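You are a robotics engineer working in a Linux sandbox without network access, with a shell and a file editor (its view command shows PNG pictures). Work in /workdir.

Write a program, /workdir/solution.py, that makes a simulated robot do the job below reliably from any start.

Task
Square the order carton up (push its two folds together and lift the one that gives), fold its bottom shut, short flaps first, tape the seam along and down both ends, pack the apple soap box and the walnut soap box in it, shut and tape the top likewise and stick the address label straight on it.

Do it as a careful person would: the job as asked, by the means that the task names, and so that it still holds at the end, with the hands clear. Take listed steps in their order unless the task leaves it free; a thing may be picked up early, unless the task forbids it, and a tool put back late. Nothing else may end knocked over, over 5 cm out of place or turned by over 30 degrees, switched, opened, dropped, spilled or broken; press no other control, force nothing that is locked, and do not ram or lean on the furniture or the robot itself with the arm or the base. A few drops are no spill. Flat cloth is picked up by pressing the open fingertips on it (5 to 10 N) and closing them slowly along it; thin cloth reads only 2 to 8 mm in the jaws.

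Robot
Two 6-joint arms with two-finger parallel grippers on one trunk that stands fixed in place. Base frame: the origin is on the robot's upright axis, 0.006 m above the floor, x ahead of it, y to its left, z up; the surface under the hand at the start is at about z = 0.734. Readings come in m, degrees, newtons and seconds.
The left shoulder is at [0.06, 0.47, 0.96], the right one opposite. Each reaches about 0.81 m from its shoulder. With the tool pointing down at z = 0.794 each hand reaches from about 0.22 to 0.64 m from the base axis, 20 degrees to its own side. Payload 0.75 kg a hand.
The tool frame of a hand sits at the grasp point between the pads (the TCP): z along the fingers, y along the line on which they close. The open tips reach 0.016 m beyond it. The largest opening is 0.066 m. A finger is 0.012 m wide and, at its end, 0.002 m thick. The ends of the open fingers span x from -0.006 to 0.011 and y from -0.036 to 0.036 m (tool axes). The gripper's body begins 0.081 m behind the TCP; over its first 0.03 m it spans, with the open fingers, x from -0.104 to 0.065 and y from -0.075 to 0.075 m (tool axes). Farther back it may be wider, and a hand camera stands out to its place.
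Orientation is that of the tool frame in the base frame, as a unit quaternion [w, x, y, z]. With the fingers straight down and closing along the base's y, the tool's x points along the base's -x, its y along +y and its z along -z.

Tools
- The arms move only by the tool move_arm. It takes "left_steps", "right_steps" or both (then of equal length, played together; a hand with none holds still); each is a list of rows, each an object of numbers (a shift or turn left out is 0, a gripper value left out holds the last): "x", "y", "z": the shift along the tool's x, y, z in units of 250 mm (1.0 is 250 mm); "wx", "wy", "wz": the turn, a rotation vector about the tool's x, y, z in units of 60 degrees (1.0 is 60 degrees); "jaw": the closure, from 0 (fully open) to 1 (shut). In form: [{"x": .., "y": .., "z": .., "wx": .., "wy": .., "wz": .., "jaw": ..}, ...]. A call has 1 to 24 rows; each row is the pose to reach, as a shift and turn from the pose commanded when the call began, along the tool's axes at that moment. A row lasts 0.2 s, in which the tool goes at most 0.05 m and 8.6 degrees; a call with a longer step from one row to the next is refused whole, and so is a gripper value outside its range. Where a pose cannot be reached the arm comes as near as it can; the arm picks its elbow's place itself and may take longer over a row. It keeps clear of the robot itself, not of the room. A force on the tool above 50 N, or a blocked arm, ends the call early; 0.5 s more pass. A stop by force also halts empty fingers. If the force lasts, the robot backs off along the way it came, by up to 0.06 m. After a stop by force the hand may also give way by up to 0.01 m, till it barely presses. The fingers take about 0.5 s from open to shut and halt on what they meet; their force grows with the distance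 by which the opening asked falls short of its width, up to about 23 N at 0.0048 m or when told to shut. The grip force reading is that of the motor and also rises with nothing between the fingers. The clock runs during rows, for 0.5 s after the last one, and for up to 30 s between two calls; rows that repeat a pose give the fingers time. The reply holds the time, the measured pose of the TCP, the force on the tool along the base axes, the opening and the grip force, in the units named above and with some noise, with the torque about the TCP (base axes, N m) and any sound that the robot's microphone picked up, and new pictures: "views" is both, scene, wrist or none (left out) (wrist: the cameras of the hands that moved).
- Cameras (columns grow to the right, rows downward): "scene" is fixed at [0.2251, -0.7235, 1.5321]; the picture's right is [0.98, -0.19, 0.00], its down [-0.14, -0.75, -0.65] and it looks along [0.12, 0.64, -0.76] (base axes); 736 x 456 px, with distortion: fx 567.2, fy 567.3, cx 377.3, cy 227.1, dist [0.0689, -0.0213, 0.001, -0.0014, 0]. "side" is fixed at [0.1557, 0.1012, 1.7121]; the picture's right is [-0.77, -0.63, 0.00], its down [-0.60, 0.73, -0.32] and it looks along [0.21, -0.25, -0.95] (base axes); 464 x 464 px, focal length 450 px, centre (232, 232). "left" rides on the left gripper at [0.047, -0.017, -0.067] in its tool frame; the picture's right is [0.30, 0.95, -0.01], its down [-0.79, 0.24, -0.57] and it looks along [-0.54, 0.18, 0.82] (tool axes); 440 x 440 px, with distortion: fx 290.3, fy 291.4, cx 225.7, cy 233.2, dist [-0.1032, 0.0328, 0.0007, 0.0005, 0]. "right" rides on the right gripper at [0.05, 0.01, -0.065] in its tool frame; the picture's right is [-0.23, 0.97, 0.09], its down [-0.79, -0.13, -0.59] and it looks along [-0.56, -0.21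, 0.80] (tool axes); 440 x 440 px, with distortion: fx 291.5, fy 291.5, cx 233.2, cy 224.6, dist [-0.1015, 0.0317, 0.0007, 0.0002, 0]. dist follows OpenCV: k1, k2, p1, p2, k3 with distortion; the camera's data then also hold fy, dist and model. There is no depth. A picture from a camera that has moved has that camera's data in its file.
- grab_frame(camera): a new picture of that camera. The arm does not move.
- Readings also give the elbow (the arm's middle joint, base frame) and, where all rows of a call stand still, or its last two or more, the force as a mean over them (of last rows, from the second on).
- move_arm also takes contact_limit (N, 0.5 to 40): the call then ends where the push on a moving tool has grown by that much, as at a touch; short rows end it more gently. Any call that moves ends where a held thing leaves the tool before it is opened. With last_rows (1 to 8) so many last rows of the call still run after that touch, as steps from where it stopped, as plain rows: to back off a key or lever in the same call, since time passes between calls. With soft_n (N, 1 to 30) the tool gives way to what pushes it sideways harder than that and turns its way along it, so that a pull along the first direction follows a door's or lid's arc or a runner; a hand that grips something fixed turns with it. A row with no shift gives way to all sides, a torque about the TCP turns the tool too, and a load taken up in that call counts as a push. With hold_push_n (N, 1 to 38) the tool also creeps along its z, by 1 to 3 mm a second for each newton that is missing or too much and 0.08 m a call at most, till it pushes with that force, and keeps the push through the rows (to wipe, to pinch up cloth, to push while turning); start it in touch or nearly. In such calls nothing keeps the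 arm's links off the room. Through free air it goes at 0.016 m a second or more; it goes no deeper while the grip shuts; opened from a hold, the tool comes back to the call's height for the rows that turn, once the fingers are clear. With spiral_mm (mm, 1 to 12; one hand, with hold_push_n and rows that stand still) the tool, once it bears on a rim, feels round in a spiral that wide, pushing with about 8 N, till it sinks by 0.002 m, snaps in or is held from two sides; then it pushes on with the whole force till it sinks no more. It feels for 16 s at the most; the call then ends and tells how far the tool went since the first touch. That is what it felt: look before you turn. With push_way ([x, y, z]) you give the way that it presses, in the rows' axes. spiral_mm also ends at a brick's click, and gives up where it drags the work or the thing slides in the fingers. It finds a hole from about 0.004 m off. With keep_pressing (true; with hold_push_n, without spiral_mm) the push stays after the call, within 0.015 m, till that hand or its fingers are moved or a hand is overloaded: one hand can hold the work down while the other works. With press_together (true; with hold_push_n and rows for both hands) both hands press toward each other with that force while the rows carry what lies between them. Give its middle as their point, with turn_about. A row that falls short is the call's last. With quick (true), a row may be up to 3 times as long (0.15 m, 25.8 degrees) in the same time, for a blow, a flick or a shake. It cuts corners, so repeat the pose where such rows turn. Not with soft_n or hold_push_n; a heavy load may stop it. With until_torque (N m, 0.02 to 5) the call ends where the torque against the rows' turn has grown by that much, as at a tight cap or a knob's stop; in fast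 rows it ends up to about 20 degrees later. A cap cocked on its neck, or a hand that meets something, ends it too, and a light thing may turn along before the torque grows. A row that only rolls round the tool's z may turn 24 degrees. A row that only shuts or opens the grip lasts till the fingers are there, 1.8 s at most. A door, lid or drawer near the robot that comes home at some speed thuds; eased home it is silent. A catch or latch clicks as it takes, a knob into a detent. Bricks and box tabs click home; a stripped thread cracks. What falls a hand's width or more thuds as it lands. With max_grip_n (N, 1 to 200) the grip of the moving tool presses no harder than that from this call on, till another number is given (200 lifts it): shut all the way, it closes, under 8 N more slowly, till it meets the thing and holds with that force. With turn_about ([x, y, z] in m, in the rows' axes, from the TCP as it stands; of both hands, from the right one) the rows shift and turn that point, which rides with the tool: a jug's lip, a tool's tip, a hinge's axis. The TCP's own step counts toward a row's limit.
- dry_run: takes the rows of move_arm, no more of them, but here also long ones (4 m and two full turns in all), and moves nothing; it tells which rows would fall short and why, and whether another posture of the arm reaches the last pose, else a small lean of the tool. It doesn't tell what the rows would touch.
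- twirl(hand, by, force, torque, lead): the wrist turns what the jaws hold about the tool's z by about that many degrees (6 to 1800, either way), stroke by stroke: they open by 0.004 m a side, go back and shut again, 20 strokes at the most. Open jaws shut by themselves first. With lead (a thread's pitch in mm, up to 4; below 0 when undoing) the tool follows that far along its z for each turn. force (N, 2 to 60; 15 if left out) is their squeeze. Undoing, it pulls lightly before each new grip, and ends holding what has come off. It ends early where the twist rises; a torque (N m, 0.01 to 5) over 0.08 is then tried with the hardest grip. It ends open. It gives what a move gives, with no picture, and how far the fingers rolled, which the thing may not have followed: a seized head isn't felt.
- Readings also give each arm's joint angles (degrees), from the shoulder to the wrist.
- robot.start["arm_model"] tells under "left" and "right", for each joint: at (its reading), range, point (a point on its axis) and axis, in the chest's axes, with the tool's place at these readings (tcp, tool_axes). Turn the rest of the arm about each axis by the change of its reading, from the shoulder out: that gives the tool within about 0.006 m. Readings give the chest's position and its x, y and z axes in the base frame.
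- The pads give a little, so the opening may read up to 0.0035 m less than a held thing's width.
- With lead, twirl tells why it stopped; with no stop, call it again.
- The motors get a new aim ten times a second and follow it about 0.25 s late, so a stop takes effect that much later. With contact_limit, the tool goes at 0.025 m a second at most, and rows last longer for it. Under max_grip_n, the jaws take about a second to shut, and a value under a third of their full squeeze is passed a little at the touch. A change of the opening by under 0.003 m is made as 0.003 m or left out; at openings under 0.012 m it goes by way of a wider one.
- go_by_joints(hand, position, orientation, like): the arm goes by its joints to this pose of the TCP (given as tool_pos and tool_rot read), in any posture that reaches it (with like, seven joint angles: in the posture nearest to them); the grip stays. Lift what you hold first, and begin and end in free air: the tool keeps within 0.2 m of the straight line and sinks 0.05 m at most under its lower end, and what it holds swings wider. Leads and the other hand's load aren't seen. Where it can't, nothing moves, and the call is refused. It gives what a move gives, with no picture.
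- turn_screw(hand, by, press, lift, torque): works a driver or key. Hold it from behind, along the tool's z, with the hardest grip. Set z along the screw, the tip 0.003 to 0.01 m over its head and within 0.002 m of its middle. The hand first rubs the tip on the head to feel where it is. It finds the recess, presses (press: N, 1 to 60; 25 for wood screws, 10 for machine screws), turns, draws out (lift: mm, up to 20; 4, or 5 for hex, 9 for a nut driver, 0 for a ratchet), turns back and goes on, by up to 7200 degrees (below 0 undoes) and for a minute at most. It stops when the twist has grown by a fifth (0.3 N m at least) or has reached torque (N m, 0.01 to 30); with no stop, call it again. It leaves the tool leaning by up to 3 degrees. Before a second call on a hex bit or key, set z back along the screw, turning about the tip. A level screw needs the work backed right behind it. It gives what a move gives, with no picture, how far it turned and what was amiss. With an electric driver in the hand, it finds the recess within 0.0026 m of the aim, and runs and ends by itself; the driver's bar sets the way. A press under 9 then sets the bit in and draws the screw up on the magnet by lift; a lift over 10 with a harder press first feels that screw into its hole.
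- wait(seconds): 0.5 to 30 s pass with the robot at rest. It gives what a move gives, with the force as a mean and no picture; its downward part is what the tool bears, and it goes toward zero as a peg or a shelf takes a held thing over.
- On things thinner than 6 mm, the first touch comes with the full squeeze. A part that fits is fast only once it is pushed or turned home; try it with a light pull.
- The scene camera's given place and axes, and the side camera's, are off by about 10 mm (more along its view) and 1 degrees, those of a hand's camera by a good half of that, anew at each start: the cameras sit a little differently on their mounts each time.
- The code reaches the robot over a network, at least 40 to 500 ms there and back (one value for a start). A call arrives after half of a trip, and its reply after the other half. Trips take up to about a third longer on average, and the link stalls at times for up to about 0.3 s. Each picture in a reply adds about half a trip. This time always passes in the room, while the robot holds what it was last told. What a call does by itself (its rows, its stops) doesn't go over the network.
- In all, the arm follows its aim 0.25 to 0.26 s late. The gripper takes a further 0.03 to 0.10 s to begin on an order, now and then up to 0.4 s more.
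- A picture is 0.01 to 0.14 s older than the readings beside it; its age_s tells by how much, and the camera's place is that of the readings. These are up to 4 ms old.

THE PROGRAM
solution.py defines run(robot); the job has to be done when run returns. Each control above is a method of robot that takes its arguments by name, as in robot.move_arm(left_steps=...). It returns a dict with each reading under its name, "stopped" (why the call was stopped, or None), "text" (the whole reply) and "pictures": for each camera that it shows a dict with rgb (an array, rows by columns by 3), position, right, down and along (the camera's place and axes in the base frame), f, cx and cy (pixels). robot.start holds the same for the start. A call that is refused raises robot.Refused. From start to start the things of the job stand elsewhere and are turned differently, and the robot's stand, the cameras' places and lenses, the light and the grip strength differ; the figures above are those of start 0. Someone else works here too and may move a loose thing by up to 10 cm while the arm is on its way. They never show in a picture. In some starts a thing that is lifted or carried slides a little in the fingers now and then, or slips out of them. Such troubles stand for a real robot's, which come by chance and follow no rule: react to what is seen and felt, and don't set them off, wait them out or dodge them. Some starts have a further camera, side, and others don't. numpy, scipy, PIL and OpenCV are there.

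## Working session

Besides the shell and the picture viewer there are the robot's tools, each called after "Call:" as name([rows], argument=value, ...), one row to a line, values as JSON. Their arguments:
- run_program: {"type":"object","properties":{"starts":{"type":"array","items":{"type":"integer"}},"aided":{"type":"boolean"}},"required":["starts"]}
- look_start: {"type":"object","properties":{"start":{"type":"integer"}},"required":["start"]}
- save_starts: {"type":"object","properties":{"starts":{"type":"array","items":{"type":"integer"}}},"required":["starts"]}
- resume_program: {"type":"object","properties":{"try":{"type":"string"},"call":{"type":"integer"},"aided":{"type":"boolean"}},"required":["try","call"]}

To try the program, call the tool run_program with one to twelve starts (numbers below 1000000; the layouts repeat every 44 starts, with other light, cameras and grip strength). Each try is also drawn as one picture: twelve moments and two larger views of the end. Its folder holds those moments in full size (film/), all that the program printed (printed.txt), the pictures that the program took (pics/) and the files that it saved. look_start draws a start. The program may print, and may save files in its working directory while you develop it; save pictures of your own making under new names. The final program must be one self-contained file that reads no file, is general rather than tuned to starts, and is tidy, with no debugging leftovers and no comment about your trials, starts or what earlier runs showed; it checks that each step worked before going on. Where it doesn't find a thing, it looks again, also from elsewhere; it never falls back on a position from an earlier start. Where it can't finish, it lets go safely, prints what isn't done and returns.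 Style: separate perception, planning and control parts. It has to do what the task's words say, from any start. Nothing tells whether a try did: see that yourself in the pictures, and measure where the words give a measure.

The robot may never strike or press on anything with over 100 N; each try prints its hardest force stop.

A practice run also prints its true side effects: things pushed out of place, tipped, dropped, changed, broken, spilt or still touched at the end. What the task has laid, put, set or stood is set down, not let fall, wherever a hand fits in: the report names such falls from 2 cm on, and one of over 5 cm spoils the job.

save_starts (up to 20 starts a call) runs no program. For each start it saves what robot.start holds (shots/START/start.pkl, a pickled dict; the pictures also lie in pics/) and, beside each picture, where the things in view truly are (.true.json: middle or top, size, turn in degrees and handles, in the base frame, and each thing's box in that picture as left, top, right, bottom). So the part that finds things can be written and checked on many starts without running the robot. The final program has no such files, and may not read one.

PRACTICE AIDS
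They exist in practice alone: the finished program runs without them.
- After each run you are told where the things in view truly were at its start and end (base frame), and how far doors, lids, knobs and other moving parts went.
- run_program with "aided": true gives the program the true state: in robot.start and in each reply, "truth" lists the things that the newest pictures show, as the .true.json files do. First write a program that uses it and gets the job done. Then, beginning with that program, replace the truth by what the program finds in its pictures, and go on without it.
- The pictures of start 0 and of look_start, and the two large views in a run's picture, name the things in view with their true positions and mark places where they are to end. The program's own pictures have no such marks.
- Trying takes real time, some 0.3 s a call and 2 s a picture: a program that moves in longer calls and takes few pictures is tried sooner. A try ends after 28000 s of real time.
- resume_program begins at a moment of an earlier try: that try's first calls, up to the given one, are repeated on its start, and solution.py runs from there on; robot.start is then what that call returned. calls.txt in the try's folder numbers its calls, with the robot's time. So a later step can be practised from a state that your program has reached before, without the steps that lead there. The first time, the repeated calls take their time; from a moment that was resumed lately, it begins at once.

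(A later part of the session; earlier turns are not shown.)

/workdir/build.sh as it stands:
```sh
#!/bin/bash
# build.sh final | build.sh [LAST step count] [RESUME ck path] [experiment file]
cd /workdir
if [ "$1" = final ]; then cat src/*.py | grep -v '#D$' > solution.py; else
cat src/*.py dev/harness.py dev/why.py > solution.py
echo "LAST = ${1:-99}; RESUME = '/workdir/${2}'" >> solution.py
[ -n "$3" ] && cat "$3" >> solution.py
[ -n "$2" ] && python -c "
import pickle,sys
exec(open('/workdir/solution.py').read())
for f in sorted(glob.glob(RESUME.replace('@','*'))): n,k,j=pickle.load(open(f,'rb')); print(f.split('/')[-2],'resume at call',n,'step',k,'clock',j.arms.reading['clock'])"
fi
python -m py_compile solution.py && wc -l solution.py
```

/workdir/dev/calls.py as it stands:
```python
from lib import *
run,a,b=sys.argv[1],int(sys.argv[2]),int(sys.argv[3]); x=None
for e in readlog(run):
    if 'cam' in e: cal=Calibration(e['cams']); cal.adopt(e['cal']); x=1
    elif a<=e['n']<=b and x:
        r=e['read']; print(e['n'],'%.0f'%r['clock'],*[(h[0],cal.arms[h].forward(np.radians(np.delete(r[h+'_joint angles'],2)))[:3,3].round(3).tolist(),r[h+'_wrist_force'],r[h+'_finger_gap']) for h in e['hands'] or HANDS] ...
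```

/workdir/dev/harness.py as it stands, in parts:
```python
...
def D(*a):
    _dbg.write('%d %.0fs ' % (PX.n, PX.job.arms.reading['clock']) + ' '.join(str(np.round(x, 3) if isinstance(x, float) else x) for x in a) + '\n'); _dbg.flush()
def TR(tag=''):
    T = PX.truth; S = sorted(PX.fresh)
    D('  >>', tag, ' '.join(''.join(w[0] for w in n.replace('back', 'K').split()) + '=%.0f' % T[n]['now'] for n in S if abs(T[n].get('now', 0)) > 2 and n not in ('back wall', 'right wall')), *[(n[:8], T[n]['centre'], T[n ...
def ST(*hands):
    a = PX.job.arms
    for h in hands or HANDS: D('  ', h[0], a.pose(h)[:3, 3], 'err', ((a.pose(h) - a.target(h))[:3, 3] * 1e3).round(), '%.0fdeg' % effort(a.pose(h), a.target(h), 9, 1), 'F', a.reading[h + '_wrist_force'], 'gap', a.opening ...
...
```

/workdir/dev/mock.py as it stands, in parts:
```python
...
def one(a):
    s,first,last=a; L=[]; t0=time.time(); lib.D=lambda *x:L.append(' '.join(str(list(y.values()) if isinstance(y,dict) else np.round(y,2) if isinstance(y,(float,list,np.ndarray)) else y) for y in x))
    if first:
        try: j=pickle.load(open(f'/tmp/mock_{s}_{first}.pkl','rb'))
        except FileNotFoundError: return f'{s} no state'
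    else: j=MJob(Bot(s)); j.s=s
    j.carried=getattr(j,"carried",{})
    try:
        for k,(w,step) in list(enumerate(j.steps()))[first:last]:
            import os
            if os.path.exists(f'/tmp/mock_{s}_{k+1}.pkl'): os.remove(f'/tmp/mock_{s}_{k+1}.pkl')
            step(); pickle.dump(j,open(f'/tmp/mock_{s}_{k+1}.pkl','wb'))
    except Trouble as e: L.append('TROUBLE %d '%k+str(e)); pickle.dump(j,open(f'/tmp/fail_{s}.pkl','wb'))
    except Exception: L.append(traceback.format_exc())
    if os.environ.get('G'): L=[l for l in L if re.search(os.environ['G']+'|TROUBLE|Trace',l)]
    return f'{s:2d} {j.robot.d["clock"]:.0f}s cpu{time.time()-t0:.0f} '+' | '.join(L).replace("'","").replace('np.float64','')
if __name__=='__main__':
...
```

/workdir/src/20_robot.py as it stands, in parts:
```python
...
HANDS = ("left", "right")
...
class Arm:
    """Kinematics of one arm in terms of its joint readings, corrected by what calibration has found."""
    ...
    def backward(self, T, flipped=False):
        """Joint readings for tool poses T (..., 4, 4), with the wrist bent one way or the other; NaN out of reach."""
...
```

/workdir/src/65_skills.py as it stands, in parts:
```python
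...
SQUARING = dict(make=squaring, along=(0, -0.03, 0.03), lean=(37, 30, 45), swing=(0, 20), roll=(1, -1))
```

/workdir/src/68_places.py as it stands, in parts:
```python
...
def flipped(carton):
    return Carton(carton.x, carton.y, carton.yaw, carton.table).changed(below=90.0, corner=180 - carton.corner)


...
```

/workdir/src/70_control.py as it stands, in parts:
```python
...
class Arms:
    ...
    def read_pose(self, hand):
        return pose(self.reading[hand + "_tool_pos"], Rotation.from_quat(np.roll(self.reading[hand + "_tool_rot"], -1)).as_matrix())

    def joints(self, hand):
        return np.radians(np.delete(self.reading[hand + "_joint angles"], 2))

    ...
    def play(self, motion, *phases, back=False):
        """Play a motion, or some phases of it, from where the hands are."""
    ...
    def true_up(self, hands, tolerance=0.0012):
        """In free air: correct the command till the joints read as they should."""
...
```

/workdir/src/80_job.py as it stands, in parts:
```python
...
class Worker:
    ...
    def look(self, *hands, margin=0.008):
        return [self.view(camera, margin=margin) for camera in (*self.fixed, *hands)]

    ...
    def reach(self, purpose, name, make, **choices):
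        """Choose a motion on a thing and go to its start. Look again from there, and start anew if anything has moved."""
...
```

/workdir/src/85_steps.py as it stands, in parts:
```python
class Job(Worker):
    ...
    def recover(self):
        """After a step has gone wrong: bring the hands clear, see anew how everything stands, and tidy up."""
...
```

Call:
run_program(starts=[116,119,121,122,123,124,125,126,127], aided=true)

```text
start 116: the program ran to its end; ended at 1182 s after 719 calls; force stops 0; side effects: none; picture: runs/107_start116/film.png
truly, at the start (base frame, m): order carton middle [0.389, -0.15, 0.747], turned -87.0 degrees; apple soap box middle [0.352, 0.092, 0.76], turned 40.0 degrees; order carton inside top [0.344, -0.153, 0.824], turned -87.0 degrees; walnut soap box middle [0.46, 0.046, 0.76], turned 8.0 degrees; address label middle [0.639, 0.116, 0.821], turned -115.0 degrees; order carton left bottom flap middle [0.302, -0.12, 0.754], turned to 0.0 degrees (shut 90.0, open 0.0); order carton front bottom flap middle [0.3, -0.155, 0.747], turned to 0.0 degrees (shut 90.0, open 0.0); order carton left wall middle [0.387, -0.115, 0.754], turned to 2.0 degrees (shut 90.0, open 0.0); order carton back bottom flap middle [0.308, -0.305, 0.756], turned to 0.0 degrees (shut 90.0, open 0.0); order carton left top flap middle [0.472, -0.111, 0.754], turned to 0.0 degrees (shut 90.0, open 0.0); order carton back wall middle [0.397, -0.3, 0.756], turned to 178.0 degrees (shut 90.0, open 0.0); order carton front top flap middle [0.478, -0.146, 0.747], turned to 0.0 degrees (shut 90.0, open 0.0); order carton right bottom flap middle [0.314, -0.34, 0.75], turned to -0.0 degrees (shut 90.0, open 0.0); order carton right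 wall middle [0.399, -0.335, 0.75], turned to 2.0 degrees (shut 90.0, open 0.0); order carton back top flap middle [0.486, -0.295, 0.756], turned to 0.0 degrees (shut 90.0, open 0.0); order carton right top flap middle [0.484, -0.331, 0.75], turned to -0.0 degrees (shut 90.0, open 0.0)
truly, at the end (base frame, m): order carton middle [0.453, -0.047, 0.798], turned -38.0 degrees; address label middle [0.405, -0.106, 0.85], turned -127.0 degrees
truly, parts that move: order carton left bottom flap turns from 90 (shut) to 0 (open) degrees: 0 at the start, 0 to 154.9 on the way, 89.9 at the end; order carton front bottom flap turns from 90 (shut) to 0 (open) degrees: 0 at the start, -1.5 to 90.4 on the way, 90.1 at the end; order carton left wall turns from 90 (shut) to 0 (open) degrees: 2 at the start, 2 to 135 on the way, 87.4 at the end; order carton back bottom flap turns from 90 (shut) to 0 (open) degrees: 0 at the start, -1.5 to 90.4 on the way, 90 at the end; order carton left top flap turns from 90 (shut) to 0 (open) degrees: 0 at the start, 0 to 155.9 on the way, 92.3 at the end; order carton back wall turns from 90 (shut) to 0 (open) degrees: 178 at the start, 45 to 178 on the way, 92.6 at the end; order carton front top flap turns from 90 (shut) to 0 (open) degrees: 0 at the start, -2.1 to 90.4 on the way, 90.3 at the end; order carton right bottom flap turns from 90 (shut) to 0 (open) degrees: -0 at the start, -0 to 156.9 on the way, 89.7 at the end
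step 5 Trouble('stopped in row 6 (right hand): the held thing left the tool; the commanded pose is now the 
step 5 Trouble('stopped in row 6 (right hand): the held thing left the tool; the commanded pose is now the 
clock 1182 calls 719 cpu 120 MB 319

start 119: the program ran to its end; ended at 1391 s after 726 calls; force stops 0; side effects: none; picture: runs/107_start119/film.png
truly, at the start (base frame, m): order carton middle [0.44, -0.243, 0.74], turned -76.0 degrees; apple soap box middle [0.512, -0.03, 0.753], turned -91.0 degrees; order carton inside top [0.397, -0.254, 0.817], turned -76.0 degrees; walnut soap box middle [0.416, 0.011, 0.753], turned 173.0 degrees; address label middle [0.504, 0.138, 0.814], turned -67.0 degrees; order carton back wall middle [0.478, -0.388, 0.749], turned to 178.0 degrees (shut 90.0, open 0.0); order carton back bottom flap middle [0.391, -0.41, 0.749], turned to 0.0 degrees (shut 90.0, open 0.0); order carton back top flap middle [0.564, -0.366, 0.749], turned to 0.0 degrees (shut 90.0, open 0.0); order carton front bottom flap middle [0.354, -0.265, 0.74], turned to 0.0 degrees (shut 90.0, open 0.0); label feeder middle [0.528, 0.148, 0.776], turned -67.0 degrees; order carton left wall middle [0.432, -0.209, 0.747], turned to 2.0 degrees (shut 90.0, open 0.0); order carton left bottom flap middle [0.349, -0.23, 0.747], turned to 0.0 degrees (shut 90.0, open 0.0); order carton front top flap middle [0.526, -0.221, 0.74], turned to 0.0 degrees (shut 90.0, open 0.0); order carton left top flap middle [0.514, -0.188, 0.747], turned to 0.0 degrees (shut 90.0, open 0.0); red tape gun middle [0.521, -0.608, 0.767], turned 51.0 degrees; carton leaflet middle [0.815, -0.232, 0.871], turned -80.0 degrees
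truly, at the end (base frame, m): order carton middle [0.469, -0.038, 0.791], turned -42.0 degrees; address label middle [0.416, -0.092, 0.843], turned -132.0 degrees; red tape gun middle [0.524, -0.602, 0.767], turned 50.0 degrees
truly, parts that move: order carton back wall turns from 90 (shut) to 0 (open) degrees: 178 at the start, 45 to 178 on the way, 92.5 at the end; order carton back bottom flap turns from 90 (shut) to 0 (open) degrees: 0 at the start, 0 to 90.4 on the way, 90.1 at the end; order carton back top flap turns from 90 (shut) to 0 (open) degrees: 0 at the start, -3.1 to 90.4 on the way, 90.4 at the end; order carton front bottom flap turns from 90 (shut) to 0 (open) degrees: 0 at the start, 0 to 90.4 on the way, 90.1 at the end; order carton left wall turns from 90 (shut) to 0 (open) degrees: 2 at the start, 2 to 135 on the way, 87.5 at the end; order carton left bottom flap turns from 90 (shut) to 0 (open) degrees: 0 at the start, 0 to 155.9 on the way, 89.9 at the end; order carton front top flap turns from 90 (shut) to 0 (open) degrees: 0 at the start, -2 to 90.4 on the way, 90.3 at the end; order carton left top flap turns from 90 (shut) to 0 (open) degrees: 0 at the start, 0 to 155.8 on the way, 92.8 at the end
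clock 1391 calls 726 cpu 116 MB 309

start 121: the program ran to its end; ended at 1424 s after 662 calls; force stops 0; side effects: none; picture: runs/107_start121/film.png
truly, at the start (base frame, m): order carton middle [0.378, -0.112, 0.746], turned -81.0 degrees; apple soap box middle [0.326, 0.172, 0.759], turned -77.0 degrees; order carton inside top [0.334, -0.12, 0.823], turned -81.0 degrees; walnut soap box middle [0.519, 0.085, 0.759], turned 0.0 degrees; address label middle [0.641, 0.095, 0.819], turned -86.0 degrees; order carton back wall middle [0.402, -0.26, 0.755], turned to 178.0 degrees (shut 90.0, open 0.0); order carton back bottom flap middle [0.315, -0.275, 0.755], turned to 0.0 degrees (shut 90.0, open 0.0); order carton left wall middle [0.372, -0.078, 0.752], turned to 2.0 degrees (shut 90.0, open 0.0); order carton front bottom flap middle [0.29, -0.127, 0.746], turned to 0.0 degrees (shut 90.0, open 0.0); order carton right wall middle [0.408, -0.295, 0.748], turned to 2.0 degrees (shut 90.0, open 0.0); order carton back top flap middle [0.49, -0.246, 0.755], turned to 0.0 degrees (shut 90.0, open 0.0); order carton left bottom flap middle [0.288, -0.092, 0.752], turned to 0.0 degrees (shut 90.0, open 0.0); order carton front top flap middle [0.466, -0.098, 0.746], turned to 0.0 degrees (shut 90.0, open 0.0); order carton right bottom flap middle [0.324, -0.309, 0.748], turned to -0.0 degrees (shut 90.0, open 0.0); order carton left top flap middle [0.456, -0.064, 0.752], turned to 0.0 degrees (shut 90.0, open 0.0); order carton right top flap middle [0.492, -0.281, 0.748], turned to -0.0 degrees (shut 90.0, open 0.0)
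truly, at the end (base frame, m): address label middle [0.405, -0.1, 0.849], turned -130.0 degrees; red tape gun middle [0.457, -0.506, 0.773], turned 5.0 degrees
truly, parts that move: order carton back wall turns from 90 (shut) to 0 (open) degrees: 178 at the start, 45 to 178 on the way, 92.4 at the end; order carton back bottom flap turns from 90 (shut) to 0 (open) degrees: 0 at the start, 0 to 90.5 on the way, 90.2 at the end; order carton left wall turns from 90 (shut) to 0 (open) degrees: 2 at the start, 2 to 135 on the way, 87.6 at the end; order carton front bottom flap turns from 90 (shut) to 0 (open) degrees: 0 at the start, 0 to 90.5 on the way, 90.2 at the end; order carton right wall turns from 90 (shut) to 0 (open) degrees: 2 at the start, 2 to 135 on the way, 87.6 at the end; order carton back top flap turns from 90 (shut) to 0 (open) degrees: 0 at the start, -0.6 to 90.6 on the way, 90.4 at the end; order carton left bottom flap turns from 90 (shut) to 0 (open) degrees: 0 at the start, 0 to 156.4 on the way, 89.9 at the end; order carton front top flap turns from 90 (shut) to 0 (open) degrees: 0 at the start, 0 to 90.4 on the way, 90.3 at the end
clock 1424 calls 662 cpu 107 MB 313

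start 122: the program ran to its end; ended at 1147 s after 694 calls; force stops 0; side effects: none; picture: runs/107_start122/film.png
truly, at the start (base frame, m): order carton middle [0.388, -0.152, 0.75], turned -105.0 degrees; apple soap box middle [0.304, 0.133, 0.763], turned -35.0 degrees; order carton inside top [0.345, -0.141, 0.826], turned -105.0 degrees; walnut soap box middle [0.399, 0.07, 0.763], turned -142.0 degrees; address label middle [0.527, 0.115, 0.823], turned -94.0 degrees; order carton left bottom flap middle [0.315, -0.097, 0.756], turned to 0.0 degrees (shut 90.0, open 0.0); order carton front bottom flap middle [0.302, -0.129, 0.75], turned to 0.0 degrees (shut 90.0, open 0.0); label feeder middle [0.553, 0.113, 0.785], turned -94.0 degrees; order carton left wall middle [0.397, -0.119, 0.756], turned to 2.0 degrees (shut 90.0, open 0.0); order carton back bottom flap middle [0.263, -0.274, 0.759], turned to 0.0 degrees (shut 90.0, open 0.0); order carton back wall middle [0.349, -0.297, 0.759], turned to 178.0 degrees (shut 90.0, open 0.0); order carton left top flap middle [0.479, -0.141, 0.756], turned to 0.0 degrees (shut 90.0, open 0.0); order carton front top flap middle [0.474, -0.175, 0.75], turned to 0.0 degrees (shut 90.0, open 0.0); order carton back top flap middle [0.435, -0.32, 0.759], turned to 0.0 degrees (shut 90.0, open 0.0)
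truly, at the end (base frame, m): order carton middle [0.458, -0.045, 0.8], turned -40.0 degrees; address label middle [0.409, -0.102, 0.853], turned -129.0 degrees; red tape gun middle [0.364, -0.516, 0.777], turned -30.0 degrees
truly, parts that move: order carton left bottom flap turns from 90 (shut) to 0 (open) degrees: 0 at the start, 0 to 155.7 on the way, 89.9 at the end; order carton front bottom flap turns from 90 (shut) to 0 (open) degrees: 0 at the start, 0 to 90.4 on the way, 90.1 at the end; order carton left wall turns from 90 (shut) to 0 (open) degrees: 2 at the start, 2 to 135 on the way, 87.4 at the end; order carton back bottom flap turns from 90 (shut) to 0 (open) degrees: 0 at the start, 0 to 90.4 on the way, 90.1 at the end; order carton back wall turns from 90 (shut) to 0 (open) degrees: 178 at the start, 45 to 178 on the way, 92.6 at the end; order carton left top flap turns from 90 (shut) to 0 (open) degrees: 0 at the start, 0 to 155.5 on the way, 92.1 at the end; order carton front top flap turns from 90 (shut) to 0 (open) degrees: 0 at the start, -0.5 to 90.4 on the way, 90.4 at the end; order carton back top flap turns from 90 (shut) to 0 (open) degrees: 0 at the start, -1.6 to 90.5 on the way, 90.4 at the end
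clock 1147 calls 694 cpu 103 MB 326

start 123: the program ran to its end; ended at 1247 s after 721 calls; force stops 0; side effects: none; picture: runs/107_start123/film.png
truly, at the start (base frame, m): apple soap box middle [0.355, 0.192, 0.748], turned -4.0 degrees; order carton inside top [0.251, -0.019, 0.811], turned -70.0 degrees; walnut soap box middle [0.402, 0.302, 0.748], turned 72.0 degrees; address label middle [0.494, 0.169, 0.808], turned -108.0 degrees; order carton front top flap middle [0.376, 0.026, 0.735], turned to 0.0 degrees (shut 90.0, open 0.0); order carton left top flap middle [0.361, 0.058, 0.741], turned to 0.0 degrees (shut 90.0, open 0.0); order carton left wall middle [0.281, 0.029, 0.741], turned to 2.0 degrees (shut 90.0, open 0.0); order carton back wall middle [0.343, -0.145, 0.744], turned to 178.0 degrees (shut 90.0, open 0.0); order carton back top flap middle [0.427, -0.115, 0.744], turned to 0.0 degrees (shut 90.0, open 0.0); order carton right top flap middle [0.435, -0.15, 0.737], turned to -0.0 degrees (shut 90.0, open 0.0); order carton right wall middle [0.355, -0.178, 0.737], turned to 2.0 degrees (shut 90.0, open 0.0); order carton front bottom flap middle [0.209, -0.034, 0.735], turned to 0.0 degrees (shut 90.0, open 0.0); order carton left bottom flap middle [0.201, 0.001, 0.741], turned to 0.0 degrees (shut 90.0, open 0.0); order carton back bottom flap middle [0.259, -0.175, 0.744], turned to 0.0 degrees (shut 90.0, open 0.0); order carton right bottom flap middle [0.275, -0.207, 0.737], turned to -0.0 degrees (shut 90.0, open 0.0); label feeder middle [0.518, 0.16, 0.77], turned -108.0 degrees
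truly, at the end (base frame, m): order carton middle [0.457, -0.038, 0.785], turned -41.0 degrees; address label middle [0.404, -0.096, 0.838], turned -130.0 degrees; red tape gun middle [0.409, -0.397, 0.762], turned -10.0 degrees
truly, parts that move: order carton front top flap turns from 90 (shut) to 0 (open) degrees: 0 at the start, -2.6 to 90.4 on the way, 90.4 at the end; order carton left top flap turns from 90 (shut) to 0 (open) degrees: 0 at the start, 0 to 155.7 on the way, 92.6 at the end; order carton left wall turns from 90 (shut) to 0 (open) degrees: 2 at the start, 2 to 135 on the way, 87.5 at the end; order carton back wall turns from 90 (shut) to 0 (open) degrees: 178 at the start, 45 to 178 on the way, 92.5 at the end; order carton back top flap turns from 90 (shut) to 0 (open) degrees: 0 at the start, -0.9 to 90.5 on the way, 90.4 at the end; order carton right top flap turns from 90 (shut) to 0 (open) degrees: -0 at the start, -0 to 156.4 on the way, 92.9 at the end; order carton right wall turns from 90 (shut) to 0 (open) degrees: 2 at the start, 2 to 135 on the way, 87.5 at the end; order carton front bottom flap turns from 90 (shut) to 0 (open) degrees: 0 at the start, 0 to 90.4 on the way, 90.1 at the end
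clock 1247 calls 721 cpu 122 MB 333

start 124: the program ran to its end; ended at 1267 s after 742 calls; force stops 0; side effects: none; picture: runs/107_start124/film.png
truly, at the start (base frame, m): order carton middle [0.471, -0.101, 0.744], turned -106.0 degrees; apple soap box middle [0.36, 0.147, 0.757], turned -54.0 degrees; order carton inside top [0.428, -0.089, 0.82], turned -106.0 degrees; walnut soap box middle [0.48, 0.194, 0.757], turned 95.0 degrees; address label middle [0.584, 0.181, 0.817], turned -89.0 degrees; order carton front bottom flap middle [0.386, -0.077, 0.744], turned to 0.0 degrees (shut 90.0, open 0.0); order carton left bottom flap middle [0.399, -0.044, 0.75], turned to 0.0 degrees (shut 90.0, open 0.0); order carton back bottom flap middle [0.345, -0.221, 0.753], turned to 0.0 degrees (shut 90.0, open 0.0); order carton left wall middle [0.481, -0.067, 0.75], turned to 2.0 degrees (shut 90.0, open 0.0); order carton back wall middle [0.431, -0.245, 0.753], turned to 178.0 degrees (shut 90.0, open 0.0); order carton left top flap middle [0.563, -0.09, 0.75], turned to 0.0 degrees (shut 90.0, open 0.0); order carton front top flap middle [0.557, -0.125, 0.744], turned to 0.0 degrees (shut 90.0, open 0.0); order carton back top flap middle [0.517, -0.269, 0.753], turned to 0.0 degrees (shut 90.0, open 0.0)
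truly, at the end (base frame, m): order carton middle [0.446, -0.065, 0.794], turned -38.0 degrees; address label middle [0.399, -0.127, 0.847], turned -129.0 degrees; red tape gun middle [0.491, -0.473, 0.771], turned -11.0 degrees; order carton back wall middle [0.356, -0.19, 0.794], turned to 92.5 degrees (shut 90.0, open 0.0); order carton back top flap middle [0.38, -0.16, 0.845], turned to 90.4 degrees (shut 90.0, open 0.0)
truly, parts that move: order carton front bottom flap turns from 90 (shut) to 0 (open) degrees: 0 at the start, -0.9 to 90.4 on the way, 90.1 at the end; order carton left bottom flap turns from 90 (shut) to 0 (open) degrees: 0 at the start, 0 to 156.3 on the way, 89.7 at the end; order carton back bottom flap turns from 90 (shut) to 0 (open) degrees: 0 at the start, -1.1 to 90.4 on the way, 90.1 at the end; order carton left wall turns from 90 (shut) to 0 (open) degrees: 2 at the start, 2 to 135 on the way, 87.5 at the end; order carton back wall turns from 90 (shut) to 0 (open) degrees: 178 at the start, 45 to 178 on the way, 92.5 at the end; order carton left top flap turns from 90 (shut) to 0 (open) degrees: 0 at the start, 0 to 155.9 on the way, 92.4 at the end; order carton front top flap turns from 90 (shut) to 0 (open) degrees: 0 at the start, -3.2 to 90.4 on the way, 90.4 at the end; order carton back top flap turns from 90 (shut) to 0 (open) degrees: 0 at the start, -0.2 to 90.4 on the way, 90.4 at the end
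step 1 Trouble('no way to move the walnut')
clock 1267 calls 742 cpu 133 MB 327

start 125: the program ran to its end; ended at 1755 s after 838 calls; force stops 0; side effects: none; picture: runs/107_start125/film.png
truly, at the start (base frame, m): order carton middle [0.399, -0.072, 0.746], turned -81.0 degrees; apple soap box middle [0.257, 0.317, 0.76], turned -96.0 degrees; order carton inside top [0.355, -0.08, 0.823], turned -81.0 degrees; walnut soap box middle [0.368, 0.15, 0.76], turned 61.0 degrees; address label middle [0.504, 0.252, 0.82], turned -81.0 degrees; order carton left bottom flap middle [0.31, -0.051, 0.753], turned to 0.0 degrees (shut 90.0, open 0.0); order carton front bottom flap middle [0.312, -0.087, 0.746], turned to 0.0 degrees (shut 90.0, open 0.0); order carton left wall middle [0.394, -0.038, 0.753], turned to 2.0 degrees (shut 90.0, open 0.0); label feeder middle [0.529, 0.256, 0.782], turned -81.0 degrees; order carton left top flap middle [0.478, -0.024, 0.753], turned to 0.0 degrees (shut 90.0, open 0.0); order carton back bottom flap middle [0.336, -0.235, 0.756], turned to 0.0 degrees (shut 90.0, open 0.0); order carton front top flap middle [0.487, -0.058, 0.746], turned to 0.0 degrees (shut 90.0, open 0.0); order carton back wall middle [0.423, -0.22, 0.756], turned to 178.0 degrees (shut 90.0, open 0.0); order carton back top flap middle [0.511, -0.206, 0.756], turned to 0.0 degrees (shut 90.0, open 0.0); carton leaflet middle [0.726, -0.056, 0.877], turned -80.0 degrees; red tape gun middle [0.431, -0.475, 0.774], turned 76.0 degrees
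truly, at the end (base frame, m): order carton middle [0.449, -0.052, 0.797], turned -38.0 degrees; address label middle [0.4, -0.11, 0.849], turned -127.0 degrees; red tape gun middle [0.428, -0.472, 0.774], turned 76.0 degrees; label feeder middle [0.529, 0.256, 0.782], turned -81.0 degrees
truly, parts that move: order carton left bottom flap turns from 90 (shut) to 0 (open) degrees: 0 at the start, 0 to 156 on the way, 89.9 at the end; order carton front bottom flap turns from 90 (shut) to 0 (open) degrees: 0 at the start, 0 to 90.4 on the way, 90.1 at the end; order carton left wall turns from 90 (shut) to 0 (open) degrees: 2 at the start, 2 to 135 on the way, 87.4 at the end; order carton left top flap turns from 90 (shut) to 0 (open) degrees: 0 at the start, 0 to 156.2 on the way, 93.7 at the end; order carton back bottom flap turns from 90 (shut) to 0 (open) degrees: 0 at the start, 0 to 90.5 on the way, 90.1 at the end; order carton front top flap turns from 90 (shut) to 0 (open) degrees: 0 at the start, -1.8 to 90.4 on the way, 90.4 at the end; order carton back wall turns from 90 (shut) to 0 (open) degrees: 178 at the start, 45 to 178 on the way, 92.6 at the end; order carton back top flap turns from 90 (shut) to 0 (open) degrees: 0 at the start, -0.4 to 90.4 on the way, 90.4 at the end
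step 5 Trouble("the tape doesn't run down both ends")
clock 1754 calls 838 cpu 123 MB 305

start 126: the program ran to its end; ended at 481 s after 345 calls; force stops 1, the hardest at 50 N; side effects: order box is still touched; order box back is still touched; picture: runs/107_start126/film.png
truly, at the start (base frame, m): order carton middle [0.424, -0.113, 0.749], turned -72.0 degrees; apple soap box middle [0.468, 0.195, 0.763], turned 90.0 degrees; order carton inside top [0.381, -0.127, 0.826], turned -72.0 degrees; walnut soap box middle [0.422, 0.086, 0.763], turned 150.0 degrees; address label middle [0.584, 0.19, 0.823], turned -104.0 degrees; order carton left bottom flap middle [0.332, -0.107, 0.756], turned to 0.0 degrees (shut 90.0, open 0.0); order carton front bottom flap middle [0.339, -0.141, 0.749], turned to 0.0 degrees (shut 90.0, open 0.0); order carton left wall middle [0.413, -0.08, 0.756], turned to 2.0 degrees (shut 90.0, open 0.0); order carton left top flap middle [0.493, -0.053, 0.756], turned to 0.0 degrees (shut 90.0, open 0.0); order carton back bottom flap middle [0.387, -0.284, 0.758], turned to 0.0 degrees (shut 90.0, open 0.0); order carton front top flap middle [0.508, -0.085, 0.749], turned to 0.0 degrees (shut 90.0, open 0.0); order carton back wall middle [0.471, -0.256, 0.758], turned to 178.0 degrees (shut 90.0, open 0.0); order carton right bottom flap middle [0.401, -0.316, 0.752], turned to -0.0 degrees (shut 90.0, open 0.0); order carton right wall middle [0.482, -0.289, 0.752], turned to 2.0 degrees (shut 90.0, open 0.0); order carton back top flap middle [0.555, -0.228, 0.758], turned to 0.0 degrees (shut 90.0, open 0.0)
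truly, at the end (base frame, m): order carton middle [0.419, -0.069, 0.749], turned -71.0 degrees; apple soap box middle [0.489, 0.316, 0.763], turned 91.0 degrees; order carton inside top [0.377, -0.083, 0.826], turned -71.0 degrees; walnut soap box middle [0.367, 0.314, 0.763], turned 150.0 degrees; address label middle [0.584, 0.19, 0.823], turned -104.0 degrees; order carton left wall middle [0.408, -0.036, 0.758], turned to 4.0 degrees (shut 90.0, open 0.0); order carton back wall middle [0.468, -0.211, 0.764], turned to 176.0 degrees (shut 90.0, open 0.0); order carton right bottom flap middle [0.398, -0.272, 0.755], turned to 0.1 degrees (shut 90.0, open 0.0); order carton left bottom flap middle [0.328, -0.063, 0.758], turned to 0.1 degrees (shut 90.0, open 0.0); order carton back bottom flap middle [0.383, -0.239, 0.763], turned to 0.2 degrees (shut 90.0, open 0.0); order carton left top flap middle [0.488, -0.008, 0.758], turned to 0.1 degrees (shut 90.0, open 0.0); order carton back top flap middle [0.552, -0.182, 0.763], turned to 0.2 degrees (shut 90.0, open 0.0); order carton front bottom flap middle [0.335, -0.098, 0.749], turned to 0.2 degrees (shut 90.0, open 0.0); order carton front top flap middle [0.504, -0.041, 0.749], turned to 0.2 degrees (shut 90.0, open 0.0); red tape gun middle [0.59, -0.516, 0.777], turned 42.0 degrees; label feeder middle [0.61, 0.184, 0.785], turned -104.0 degrees
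truly, parts that move: order carton left bottom flap turns from 90 (shut) to 0 (open) degrees: 0 at the start, 0 to 0.1 on the way, 0.1 at the end; order carton front bottom flap turns from 90 (shut) to 0 (open) degrees: 0 at the start, 0 to 0.2 on the way, 0.2 at the end; order carton left wall turns from 90 (shut) to 0 (open) degrees: 2 at the start, 2 to 5.1 on the way, 4 at the end; order carton left top flap turns from 90 (shut) to 0 (open) degrees: 0 at the start, 0 to 0.1 on the way, 0.1 at the end; order carton back bottom flap turns from 90 (shut) to 0 (open) degrees: 0 at the start, 0 to 0.2 on the way, 0.2 at the end; order carton front top flap turns from 90 (shut) to 0 (open) degrees: 0 at the start, 0 to 0.3 on the way, 0.2 at the end; order carton back wall turns from 90 (shut) to 0 (open) degrees: 178 at the start, 174.9 to 178 on the way, 176 at the end; order carton right bottom flap turns from 90 (shut) to 0 (open) degrees: -0 at the start, -0.1 to 0.1 on the way, 0.1 at the end
step 2 Trouble('stopped in row 20 (right hand): the arm was blocked; the commanded pose is now the measured
step 2 Trouble('stopped in row 21 (right hand): the arm was blocked; the commanded pose is now the measured
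step 2 Trouble('stopped in row 19 (right hand): the arm was blocked; the commanded pose is now the measured
step 2 Trouble('stopped in row 24 (left hand): the force on the tool passed its limit at 50 N (the readings
step 2 Trouble('stopped in row 19 (right hand): the arm was blocked; the commanded pose is now the measured
FAILED in step 2 Trouble('stopped in row 18 (right hand): the arm was blocked; the commanded pose is now the measured one')
clock 481 calls 345 cpu 58 MB 316

start 127: the program ran to its end; ended at 1624 s after 838 calls; force stops 0; side effects: none; picture: runs/107_start127/film.png
truly, at the start (base frame, m): order carton middle [0.439, -0.172, 0.749], turned -74.0 degrees; apple soap box middle [0.378, 0.035, 0.762], turned -166.0 degrees; order carton inside top [0.396, -0.185, 0.825], turned -74.0 degrees; walnut soap box middle [0.439, 0.233, 0.762], turned -179.0 degrees; address label middle [0.57, 0.098, 0.822], turned -89.0 degrees; order carton left bottom flap middle [0.347, -0.163, 0.755], turned to 0.0 degrees (shut 90.0, open 0.0); order carton front bottom flap middle [0.353, -0.197, 0.749], turned to 0.0 degrees (shut 90.0, open 0.0); order carton left wall middle [0.429, -0.139, 0.755], turned to 2.0 degrees (shut 90.0, open 0.0); order carton left top flap middle [0.51, -0.115, 0.755], turned to 0.0 degrees (shut 90.0, open 0.0); order carton front top flap middle [0.524, -0.147, 0.749], turned to 0.0 degrees (shut 90.0, open 0.0); order carton back bottom flap middle [0.396, -0.341, 0.758], turned to 0.0 degrees (shut 90.0, open 0.0); order carton back wall middle [0.481, -0.316, 0.758], turned to 178.0 degrees (shut 90.0, open 0.0); order carton right bottom flap middle [0.409, -0.374, 0.751], turned to -0.0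 degrees (shut 90.0, open 0.0); label feeder middle [0.596, 0.098, 0.784], turned -89.0 degrees; order carton right wall middle [0.491, -0.35, 0.751], turned to 2.0 degrees (shut 90.0, open 0.0); order carton back top flap middle [0.566, -0.291, 0.758], turned to 0.0 degrees (shut 90.0, open 0.0)
truly, at the end (base frame, m): address label middle [0.406, -0.092, 0.852], turned -130.0 degrees; red tape gun middle [0.478, -0.545, 0.776], turned 28.0 degrees
truly, parts that move: order carton left bottom flap turns from 90 (shut) to 0 (open) degrees: 0 at the start, 0 to 155.6 on the way, 89.9 at the end; order carton front bottom flap turns from 90 (shut) to 0 (open) degrees: 0 at the start, 0 to 90.4 on the way, 90.1 at the end; order carton left wall turns from 90 (shut) to 0 (open) degrees: 2 at the start, 2 to 135 on the way, 87.4 at the end; order carton left top flap turns from 90 (shut) to 0 (open) degrees: 0 at the start, 0 to 155.6 on the way, 93.2 at the end; order carton front top flap turns from 90 (shut) to 0 (open) degrees: 0 at the start, -0.3 to 90.4 on the way, 90.4 at the end; order carton back bottom flap turns from 90 (shut) to 0 (open) degrees: 0 at the start, 0 to 90.5 on the way, 90.2 at the end; order carton back wall turns from 90 (shut) to 0 (open) degrees: 178 at the start, 45 to 178 on the way, 92.6 at the end; order carton right bottom flap turns from 90 (shut) to 0 (open) degrees: -0 at the start, -0.1 to 156.1 on the way, 89.8 at the end
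step 2 Trouble('stopped in row 19 (right hand): the arm was blocked; the commanded pose is now the measured
step 2 Trouble('stopped in row 22 (right hand): the arm was blocked; the commanded pose is now the measured
clock 1624 calls 838 cpu 125 MB 323
```

```bash
cd /workdir; awk '/===== 2/{p=1} p' runs/107_start126/dbg.txt | grep -v "astray\|CK\|see [gawf]" | sed "s/'flap0.*} agr/ agr/; s/np.float64//g" | cut -c1-190 | head -34; cd dev; n=$(grep -m1 TROUBLE ../runs/107_start126/dbg.txt | cut -d' ' -f1); python calls.py 107_start126 $((n-3)) $((n+4)) | cut -c1-170;  n=$(grep -m1 TROUBLE ../runs/107_start127/dbg.txt | cut -d' ' -f1); python calls.py 107_start127 $((n-2)) $((n+3)) | cut -c1-170; grep "square the\|wider\|TROUBLE" ../runs/107_start127/dbg.txt | cut -c1-130
```

```text
93 178s ===== 2 square the carton up
93 178s square the carton up {'raised': 0.0, 'along': 0, 'lean': 37, 'swing': 0, 'roll': 1} 1.892
99 187s   see carton {'x': 0.417, 'y': -0.114, 'yaw': -71.6, 'table': 0.749} agr [(0.91, 119), (0.88, 181), (0.67, 19), (0.51, 49)] res 0.99 err [-7. -1.  2.] 0.4
109 205s -- wider -0.02
109 205s    l [0.379 0.004 0.763] err [ 2. -3.  1.] 1deg F [0.7, 0.9, 1.6] gap 0.0
109 205s    r [ 0.472 -0.28   0.878] err [-6. 17.  3.] 2deg F [-1.1, -0.5, -5.0] gap 0.066
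111 205s   >>   ('order ca', [0.422, -0.109, 0.749], -72.0, 0)
116 208s   see carton {'x': 0.417, 'y': -0.11, 'yaw': -71.5, 'table': 0.749, 'corner': 1.9,  agr [(0.93, 115), (0.86, 192), (0.61, 19), (0.78, 77)] res 1.00 err [-5. -1.  2.] 0.5
116 208s square the carton up {'raised': (-0.002), 'along': 0, 'lean': 37, 'swing': 0, 'roll': 1} 1.3
122 213s   see carton {'x': 0.416, 'y': -0.11, 'yaw': -71.6, 'table': 0.749, 'corner': 1.9,  agr [(0.92, 119), (0.86, 185), (0.73, 16), (0.61, 48)] res 0.99 err [-6. -1.  2.] 0.4
131 222s ! stopped in row 20 (right hand): the arm was blocked; the commanded pose is now the measured one 
131 226s TROUBLE Trouble('stopped in row 20 (right hand): the arm was blocked; the commanded pose is now the measured one') ['square', 'play', 'follow', 'send']
133 226s   >>  lw=5 ('order ca', [0.421, -0.099, 0.752], -72.0, 2)
142 242s   see carton {'x': 0.415, 'y': -0.102, 'yaw': -71.5, 'table': 0.749, 'corner': 1.9,  agr [(0.87, 305), (0.88, 208)] res 1.00 err [-7. -1.  2.] 0.5
150 242s square the carton up {'raised': 0.0, 'along': 0, 'lean': 37, 'swing': 0, 'roll': -1} 2.96
157 256s   see carton {'x': 0.414, 'y': -0.103, 'yaw': -71.5, 'table': 0.749, 'corner': 1.9,  agr [(0.86, 122), (0.84, 197), (0.6, 33), (0.9, 43)] res 0.99 err [-8. -2.  2.] 0.5
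167 274s -- wider -0.015
167 274s    l [0.375 0.016 0.761] err [ 1. -1. -0.] 0deg F [-5.5, 8.0, 9.5] gap 0.0
167 274s    r [ 0.47  -0.273  0.877] err [-6. 14.  2.] 2deg F [-0.6, 0.5, -3.2] gap 0.066
169 274s   >>   ('order ca', [0.422, -0.1, 0.749], -72.0, 0)
174 277s   see carton {'x': 0.416, 'y': -0.101, 'yaw': -71.7, 'table': 0.749, 'corner': 1.8,  agr [(0.95, 118), (0.88, 203), (0.63, 37), (0.83, 78)] res 0.99 err [-6. -1.  2.] 0.3
174 277s square the carton up {'raised': (-0.002), 'along': 0, 'lean': 37, 'swing': 0, 'roll': -1} 2.304
180 281s   see carton {'x': 0.416, 'y': -0.101, 'yaw': -71.9, 'table': 0.749, 'corner': 1.8,  agr [(0.91, 119), (0.84, 190), (0.55, 32), (0.73, 50)] res 0.99 err [-6. -1.  2.] 0.1
190 299s -- wider -0.015
190 299s    l [0.376 0.019 0.762] err [-1. -1. -0.] 0deg F [-4.5, 8.3, 9.3] gap 0.0
190 299s    r [ 0.472 -0.268  0.877] err [-4. 17.  4.] 2deg F [-0.9, -0.3, -3.9] gap 0.066
192 299s   >>   ('order ca', [0.419, -0.094, 0.749], -72.0, 0)
197 302s   see carton {'x': 0.414, 'y': -0.096, 'yaw': -72.1, 'table': 0.749, 'corner': 2.0,  agr [(0.94, 120), (0.87, 202), (0.46, 35), (0.83, 77)] res 0.99 err [-6. -1.  2.] -0.1
197 302s square the carton up {'raised': (-0.004), 'along': 0, 'lean': 37, 'swing': 0, 'roll': -1} 2.299
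203 307s   see carton {'x': 0.412, 'y': -0.097, 'yaw': -72.0, 'table': 0.749, 'corner': 2.0,  agr [(0.85, 119), (0.83, 187), (0.49, 32), (0.9, 37)] res 0.99 err [-8. -2.  2.] -0.0
212 315s ! stopped in row 21 (right hand): the arm was blocked; the commanded pose is now the measured one 
212 320s TROUBLE Trouble('stopped in row 21 (right hand): the arm was blocked; the commanded pose is now the measured one') ['square', 'play', 'follow', 'send']
214 320s   >>  lw=5 ('order ca', [0.418, -0.085, 0.753], -72.0, 2)
220 333s ! short [(0.026668750816498527)]
128 220 ('l', [0.377, 0.011, 0.765], [-2.6, 3.0, 3.7], 0.0) ('r', [0.493, -0.341, 0.781], [1.4, 0.0, 2.6], 0.066) 
129 221 ('l', [0.377, 0.011, 0.765], [0.6, -2.1, -3.8], 0.0) 
130 222 ('l', [0.377, 0.01, 0.767], [3.8, -4.6, -5.2], 0.0) 
131 226 ('l', [0.374, 0.012, 0.761], [-3.3, 5.4, 6.9], 0.0) ('r', [0.489, -0.322, 0.799], [-1.0, -0.5, 1.9], 0.066) stopped in row 20 (right hand): the arm was blocked; t
134 228 ('l', [0.374, 0.011, 0.763], [0.8, -0.1, -0.3], 0.0) ('r', [0.489, -0.323, 0.799], [2.2, -0.3, -3.9], 0.066) 
135 231 ('l', [0.376, 0.026, 0.828], [4.2, -5.0, -4.7], 0.0) 
172 325 ('l', [0.404, -0.038, 0.762], [-3.4, 5.1, 1.1], 0.0) 
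173 326 ('l', [0.402, -0.04, 0.763], [-2.6, 1.7, 2.1], 0.0) 
174 331 ('l', [0.401, -0.04, 0.76], [-1.7, 4.0, 3.6], 0.0) ('r', [0.504, -0.376, 0.788], [-3.2, -0.3, 2.0], 0.0656) stopped in row 19 (right hand): the arm was blocked; t
177 334 ('l', [0.402, -0.041, 0.761], [1.3, -2.1, -1.9], 0.0) ('r', [0.505, -0.377, 0.793], [8.1, -0.5, -4.0], 0.0656) 
116 240s ===== 2 square the carton up
116 240s square the carton up {'raised': 0.0, 'along': 0, 'lean': 37, 'swing': 0, 'roll': 1} 2.211
132 271s -- wider -0.018
139 275s square the carton up {'raised': np.float64(-0.002), 'along': 0, 'lean': 30, 'swing': 0, 'roll': 1} 1.57
154 304s -- wider -0.017
161 308s square the carton up {'raised': np.float64(-0.004), 'along': 0, 'lean': 30, 'swing': 0, 'roll': 1} 1.507
174 331s TROUBLE Trouble('stopped in row 19 (right hand): the arm was blocked; the commanded pose is now the measured one') ['squa
193 349s square the carton up {'raised': 0.0, 'along': 0, 'lean': 30, 'swing': 0, 'roll': -1} 3.468
209 386s TROUBLE Trouble('stopped in row 22 (right hand): the arm was blocked; the commanded pose is now the measured one') ['squa
228 405s square the carton up {'raised': 0.0, 'along': 0, 'lean': 30, 'swing': 0, 'roll': -1} 5.0
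244 444s -- wider -0.013
251 448s square the carton up {'raised': np.float64(-0.002), 'along': 0, 'lean': 30, 'swing': 0, 'roll': -1} 4.696
267 478s -- wider 0.001
```

```bash
cd /workdir && cat > /tmp/exp.py <<'EOF'
def experiment(job):
  self=job
  for raised in (-0.002,-0.0035):
    motion = self.reach("square the carton up", "carton", raised=[raised], **SQUARING)
    self.arms.play(motion, 0); self.arms.true_up(HANDS, 0.0008)
    try:
      for i,key in enumerate([k for k in motion.keys if k.phase==1][:6]):
        m=copy.copy(motion); m.keys=[key]; self.arms.play(m)
        ST(); self.look("left","right"); TR(); D('  offset',[round(float(np.linalg.norm((self.arms.aim[h]-self.arms.read_pose(h))[:3,3])),3) for h in HANDS], np.degrees(Arm('right').backward(self.arms.aim['right'],self.arms.flipped('right'))-self.arms.joints('right')).round(1))
      break
    except Trouble as e:
      D(e); self.recover(); self.arms.stuck=()
EOF
./build.sh 0 runs/107_start126/ck_2.pkl /tmp/exp.py
```

```text
107_start126 resume at call 93 step 2 clock 178.4
2877 solution.py
```

Call:
resume_program(try="107_start126", call=93, aided=true)

```text
start 126: the program ran to its end; ended at 209 s after 44 calls; force stops 0; side effects: none; picture: runs/108_start126/film.png
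truly, at the start (base frame, m): order carton middle [0.424, -0.113, 0.749], turned -72.0 degrees; apple soap box middle [0.468, 0.195, 0.763], turned 90.0 degrees; order carton inside top [0.381, -0.127, 0.826], turned -72.0 degrees; walnut soap box middle [0.422, 0.086, 0.763], turned 150.0 degrees; address label middle [0.584, 0.19, 0.823], turned -104.0 degrees; order carton left bottom flap middle [0.332, -0.107, 0.756], turned to 0.0 degrees (shut 90.0, open 0.0); order carton front bottom flap middle [0.339, -0.141, 0.749], turned to 0.0 degrees (shut 90.0, open 0.0); order carton left wall middle [0.413, -0.08, 0.756], turned to 2.0 degrees (shut 90.0, open 0.0); order carton left top flap middle [0.493, -0.053, 0.756], turned to 0.0 degrees (shut 90.0, open 0.0); order carton back bottom flap middle [0.387, -0.284, 0.758], turned to 0.0 degrees (shut 90.0, open 0.0); order carton front top flap middle [0.508, -0.085, 0.749], turned to 0.0 degrees (shut 90.0, open 0.0); order carton back wall middle [0.471, -0.256, 0.758], turned to 178.0 degrees (shut 90.0, open 0.0); order carton right bottom flap middle [0.401, -0.316, 0.752], turned to -0.0 degrees (shut 90.0, open 0.0); order carton right wall middle [0.482, -0.289, 0.752], turned to 2.0 degrees (shut 90.0, open 0.0); order carton back top flap middle [0.555, -0.228, 0.758], turned to 0.0 degrees (shut 90.0, open 0.0)
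truly, at the end (base frame, m): order carton middle [0.42, -0.105, 0.749], turned -73.0 degrees; apple soap box middle [0.489, 0.316, 0.763], turned 91.0 degrees; order carton inside top [0.378, -0.119, 0.826], turned -73.0 degrees; walnut soap box middle [0.367, 0.314, 0.763], turned 150.0 degrees; address label middle [0.584, 0.19, 0.823], turned -104.0 degrees; order carton left wall middle [0.41, -0.072, 0.756], turned to 2.0 degrees (shut 90.0, open 0.0); order carton left top flap middle [0.491, -0.046, 0.756], turned to 0.0 degrees (shut 90.0, open 0.0); order carton left bottom flap middle [0.329, -0.097, 0.756], turned to 0.0 degrees (shut 90.0, open 0.0); order carton back wall middle [0.465, -0.248, 0.758], turned to 178.0 degrees (shut 90.0, open 0.0); order carton right bottom flap middle [0.395, -0.307, 0.752], turned to -0.0 degrees (shut 90.0, open 0.0); order carton front top flap middle [0.505, -0.079, 0.749], turned to 0.0 degrees (shut 90.0, open 0.0); order carton back top flap middle [0.55, -0.222, 0.758], turned to 0.0 degrees (shut 90.0, open 0.0); order carton front bottom flap middle [0.336, -0.132, 0.749], turned to 0.1 degrees (shut 90.0, open 0.0); order carton back bottom flap middle [0.38, -0.275, 0.758], turned to 0.0 degrees (shut 90.0, open 0.0); red tape gun middle [0.59, -0.516, 0.777], turned 42.0 degrees; label feeder middle [0.61, 0.184, 0.785], turned -104.0 degrees
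truly, parts that move: order carton left bottom flap turns from 90 (shut) to 0 (open) degrees: 0 at the start, 0 to 0 on the way, 0 at the end; order carton front bottom flap turns from 90 (shut) to 0 (open) degrees: 0 at the start, 0 to 0.1 on the way, 0.1 at the end; order carton left wall turns from 90 (shut) to 0 (open) degrees: 2 at the start, 2 to 4.4 on the way, 2 at the end; order carton left top flap turns from 90 (shut) to 0 (open) degrees: 0 at the start, 0 to 0 on the way, 0 at the end; order carton back bottom flap turns from 90 (shut) to 0 (open) degrees: 0 at the start, 0 to 0 on the way, 0 at the end; order carton front top flap turns from 90 (shut) to 0 (open) degrees: 0 at the start, 0 to 0 on the way, 0 at the end; order carton back wall turns from 90 (shut) to 0 (open) degrees: 178 at the start, 175.6 to 178 on the way, 178 at the end; order carton right bottom flap turns from 90 (shut) to 0 (open) degrees: -0 at the start, -0 to -0 on the way, -0 at the end
clock 208 calls 137 cpu 2 MB 181
```

```bash
cd /workdir && grep -v "see \|astray" runs/108_start126/dbg.txt | cut -c1-120 | sed "s/'order ca',//"
```

```text
93 178s square the carton up {'raised': -0.002, 'along': 0, 'lean': 37, 'swing': 0, 'roll': 1} 1.893
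108 197s    l [0.376 0.006 0.764] err [-1. -1.  2.] 0deg F [-6.3, 9.7, 18.9] gap 0.0
108 197s    r [ 0.495 -0.344  0.782] err [ 0.  1. -0.] 0deg F [-7.7, -0.3, 0.7] gap 0.066
112 197s   >>   ( [0.424, -0.113, 0.749], -72.0, 0)
112 197s   offset [0.01, 0.01] [-0.2 -0.6 -0.7  0.  -0.   0.2]
113 200s    l [0.376 0.006 0.764] err [-1. -1.  2.] 0deg F [-5.9, 11.3, 18.9] gap 0.0
113 200s    r [ 0.491 -0.329  0.781] err [ 2.  2. -0.] 1deg F [10.6, -3.0, -3.6] gap 0.066
117 200s   >>   ( [0.421, -0.104, 0.75], -72.0, 0)
117 200s   offset [0.007, 0.023] [ 1.7 -2.3  0.3  0.7  0.1  0.2]
118 202s    l [0.377 0.008 0.762] err [-1.  1.  0.] 0deg F [-10.2, 20.3, 20.5] gap 0.0
118 202s    r [ 0.494 -0.336  0.787] err [ 4. -5.  5.] 2deg F [12.0, -20.5, -1.7] gap 0.066
122 202s   >>  lw=4 ( [0.422, -0.105, 0.75], -72.0, 0)
122 202s   offset [0.015, 0.071] [ 7.4 -1.5  0.1  3.8  1.   0.4]
123 204s    l [0.376 0.008 0.762] err [-1.  1.  0.] 1deg F [-2.0, 2.9, 5.0] gap 0.0
123 204s    r [ 0.49  -0.337  0.788] err [ 1. -7. -2.] 2deg F [3.3, 0.3, -3.8] gap 0.066
127 204s   >>  lw=4 ( [0.42, -0.105, 0.749], -73.0, 0)
127 204s   offset [0.015, 0.075] [ 7.6 -2.5  0.1  3.7  1.1  0.8]
128 206s    l [0.376 0.008 0.762] err [-1.  1.  0.] 1deg F [-1.6, 3.0, 4.8] gap 0.0
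128 206s    r [ 0.489 -0.337  0.801] err [ 0. -9. -2.] 2deg F [1.2, -0.8, -5.2] gap 0.066
132 206s   >>  lw=4 ( [0.42, -0.105, 0.753], -73.0, 2)
132 206s   offset [0.015, 0.077] [ 7.8 -2.6 -0.2  3.8  0.8  0.8]
133 208s    l [0.379 0.009 0.762] err [2. 3. 1.] 0deg F [1.0, -3.1, 0.2] gap 0.0
133 208s    r [ 0.498 -0.352  0.828] err [ 11. -30.   0.] 3deg F [1.2, 0.6, -3.7] gap 0.066
137 208s   >>   ( [0.42, -0.105, 0.749], -73.0, 0)
137 208s   offset [0.011, 0.069] [ 7.  -2.4 -0.5  3.   0.8  1.3]
```

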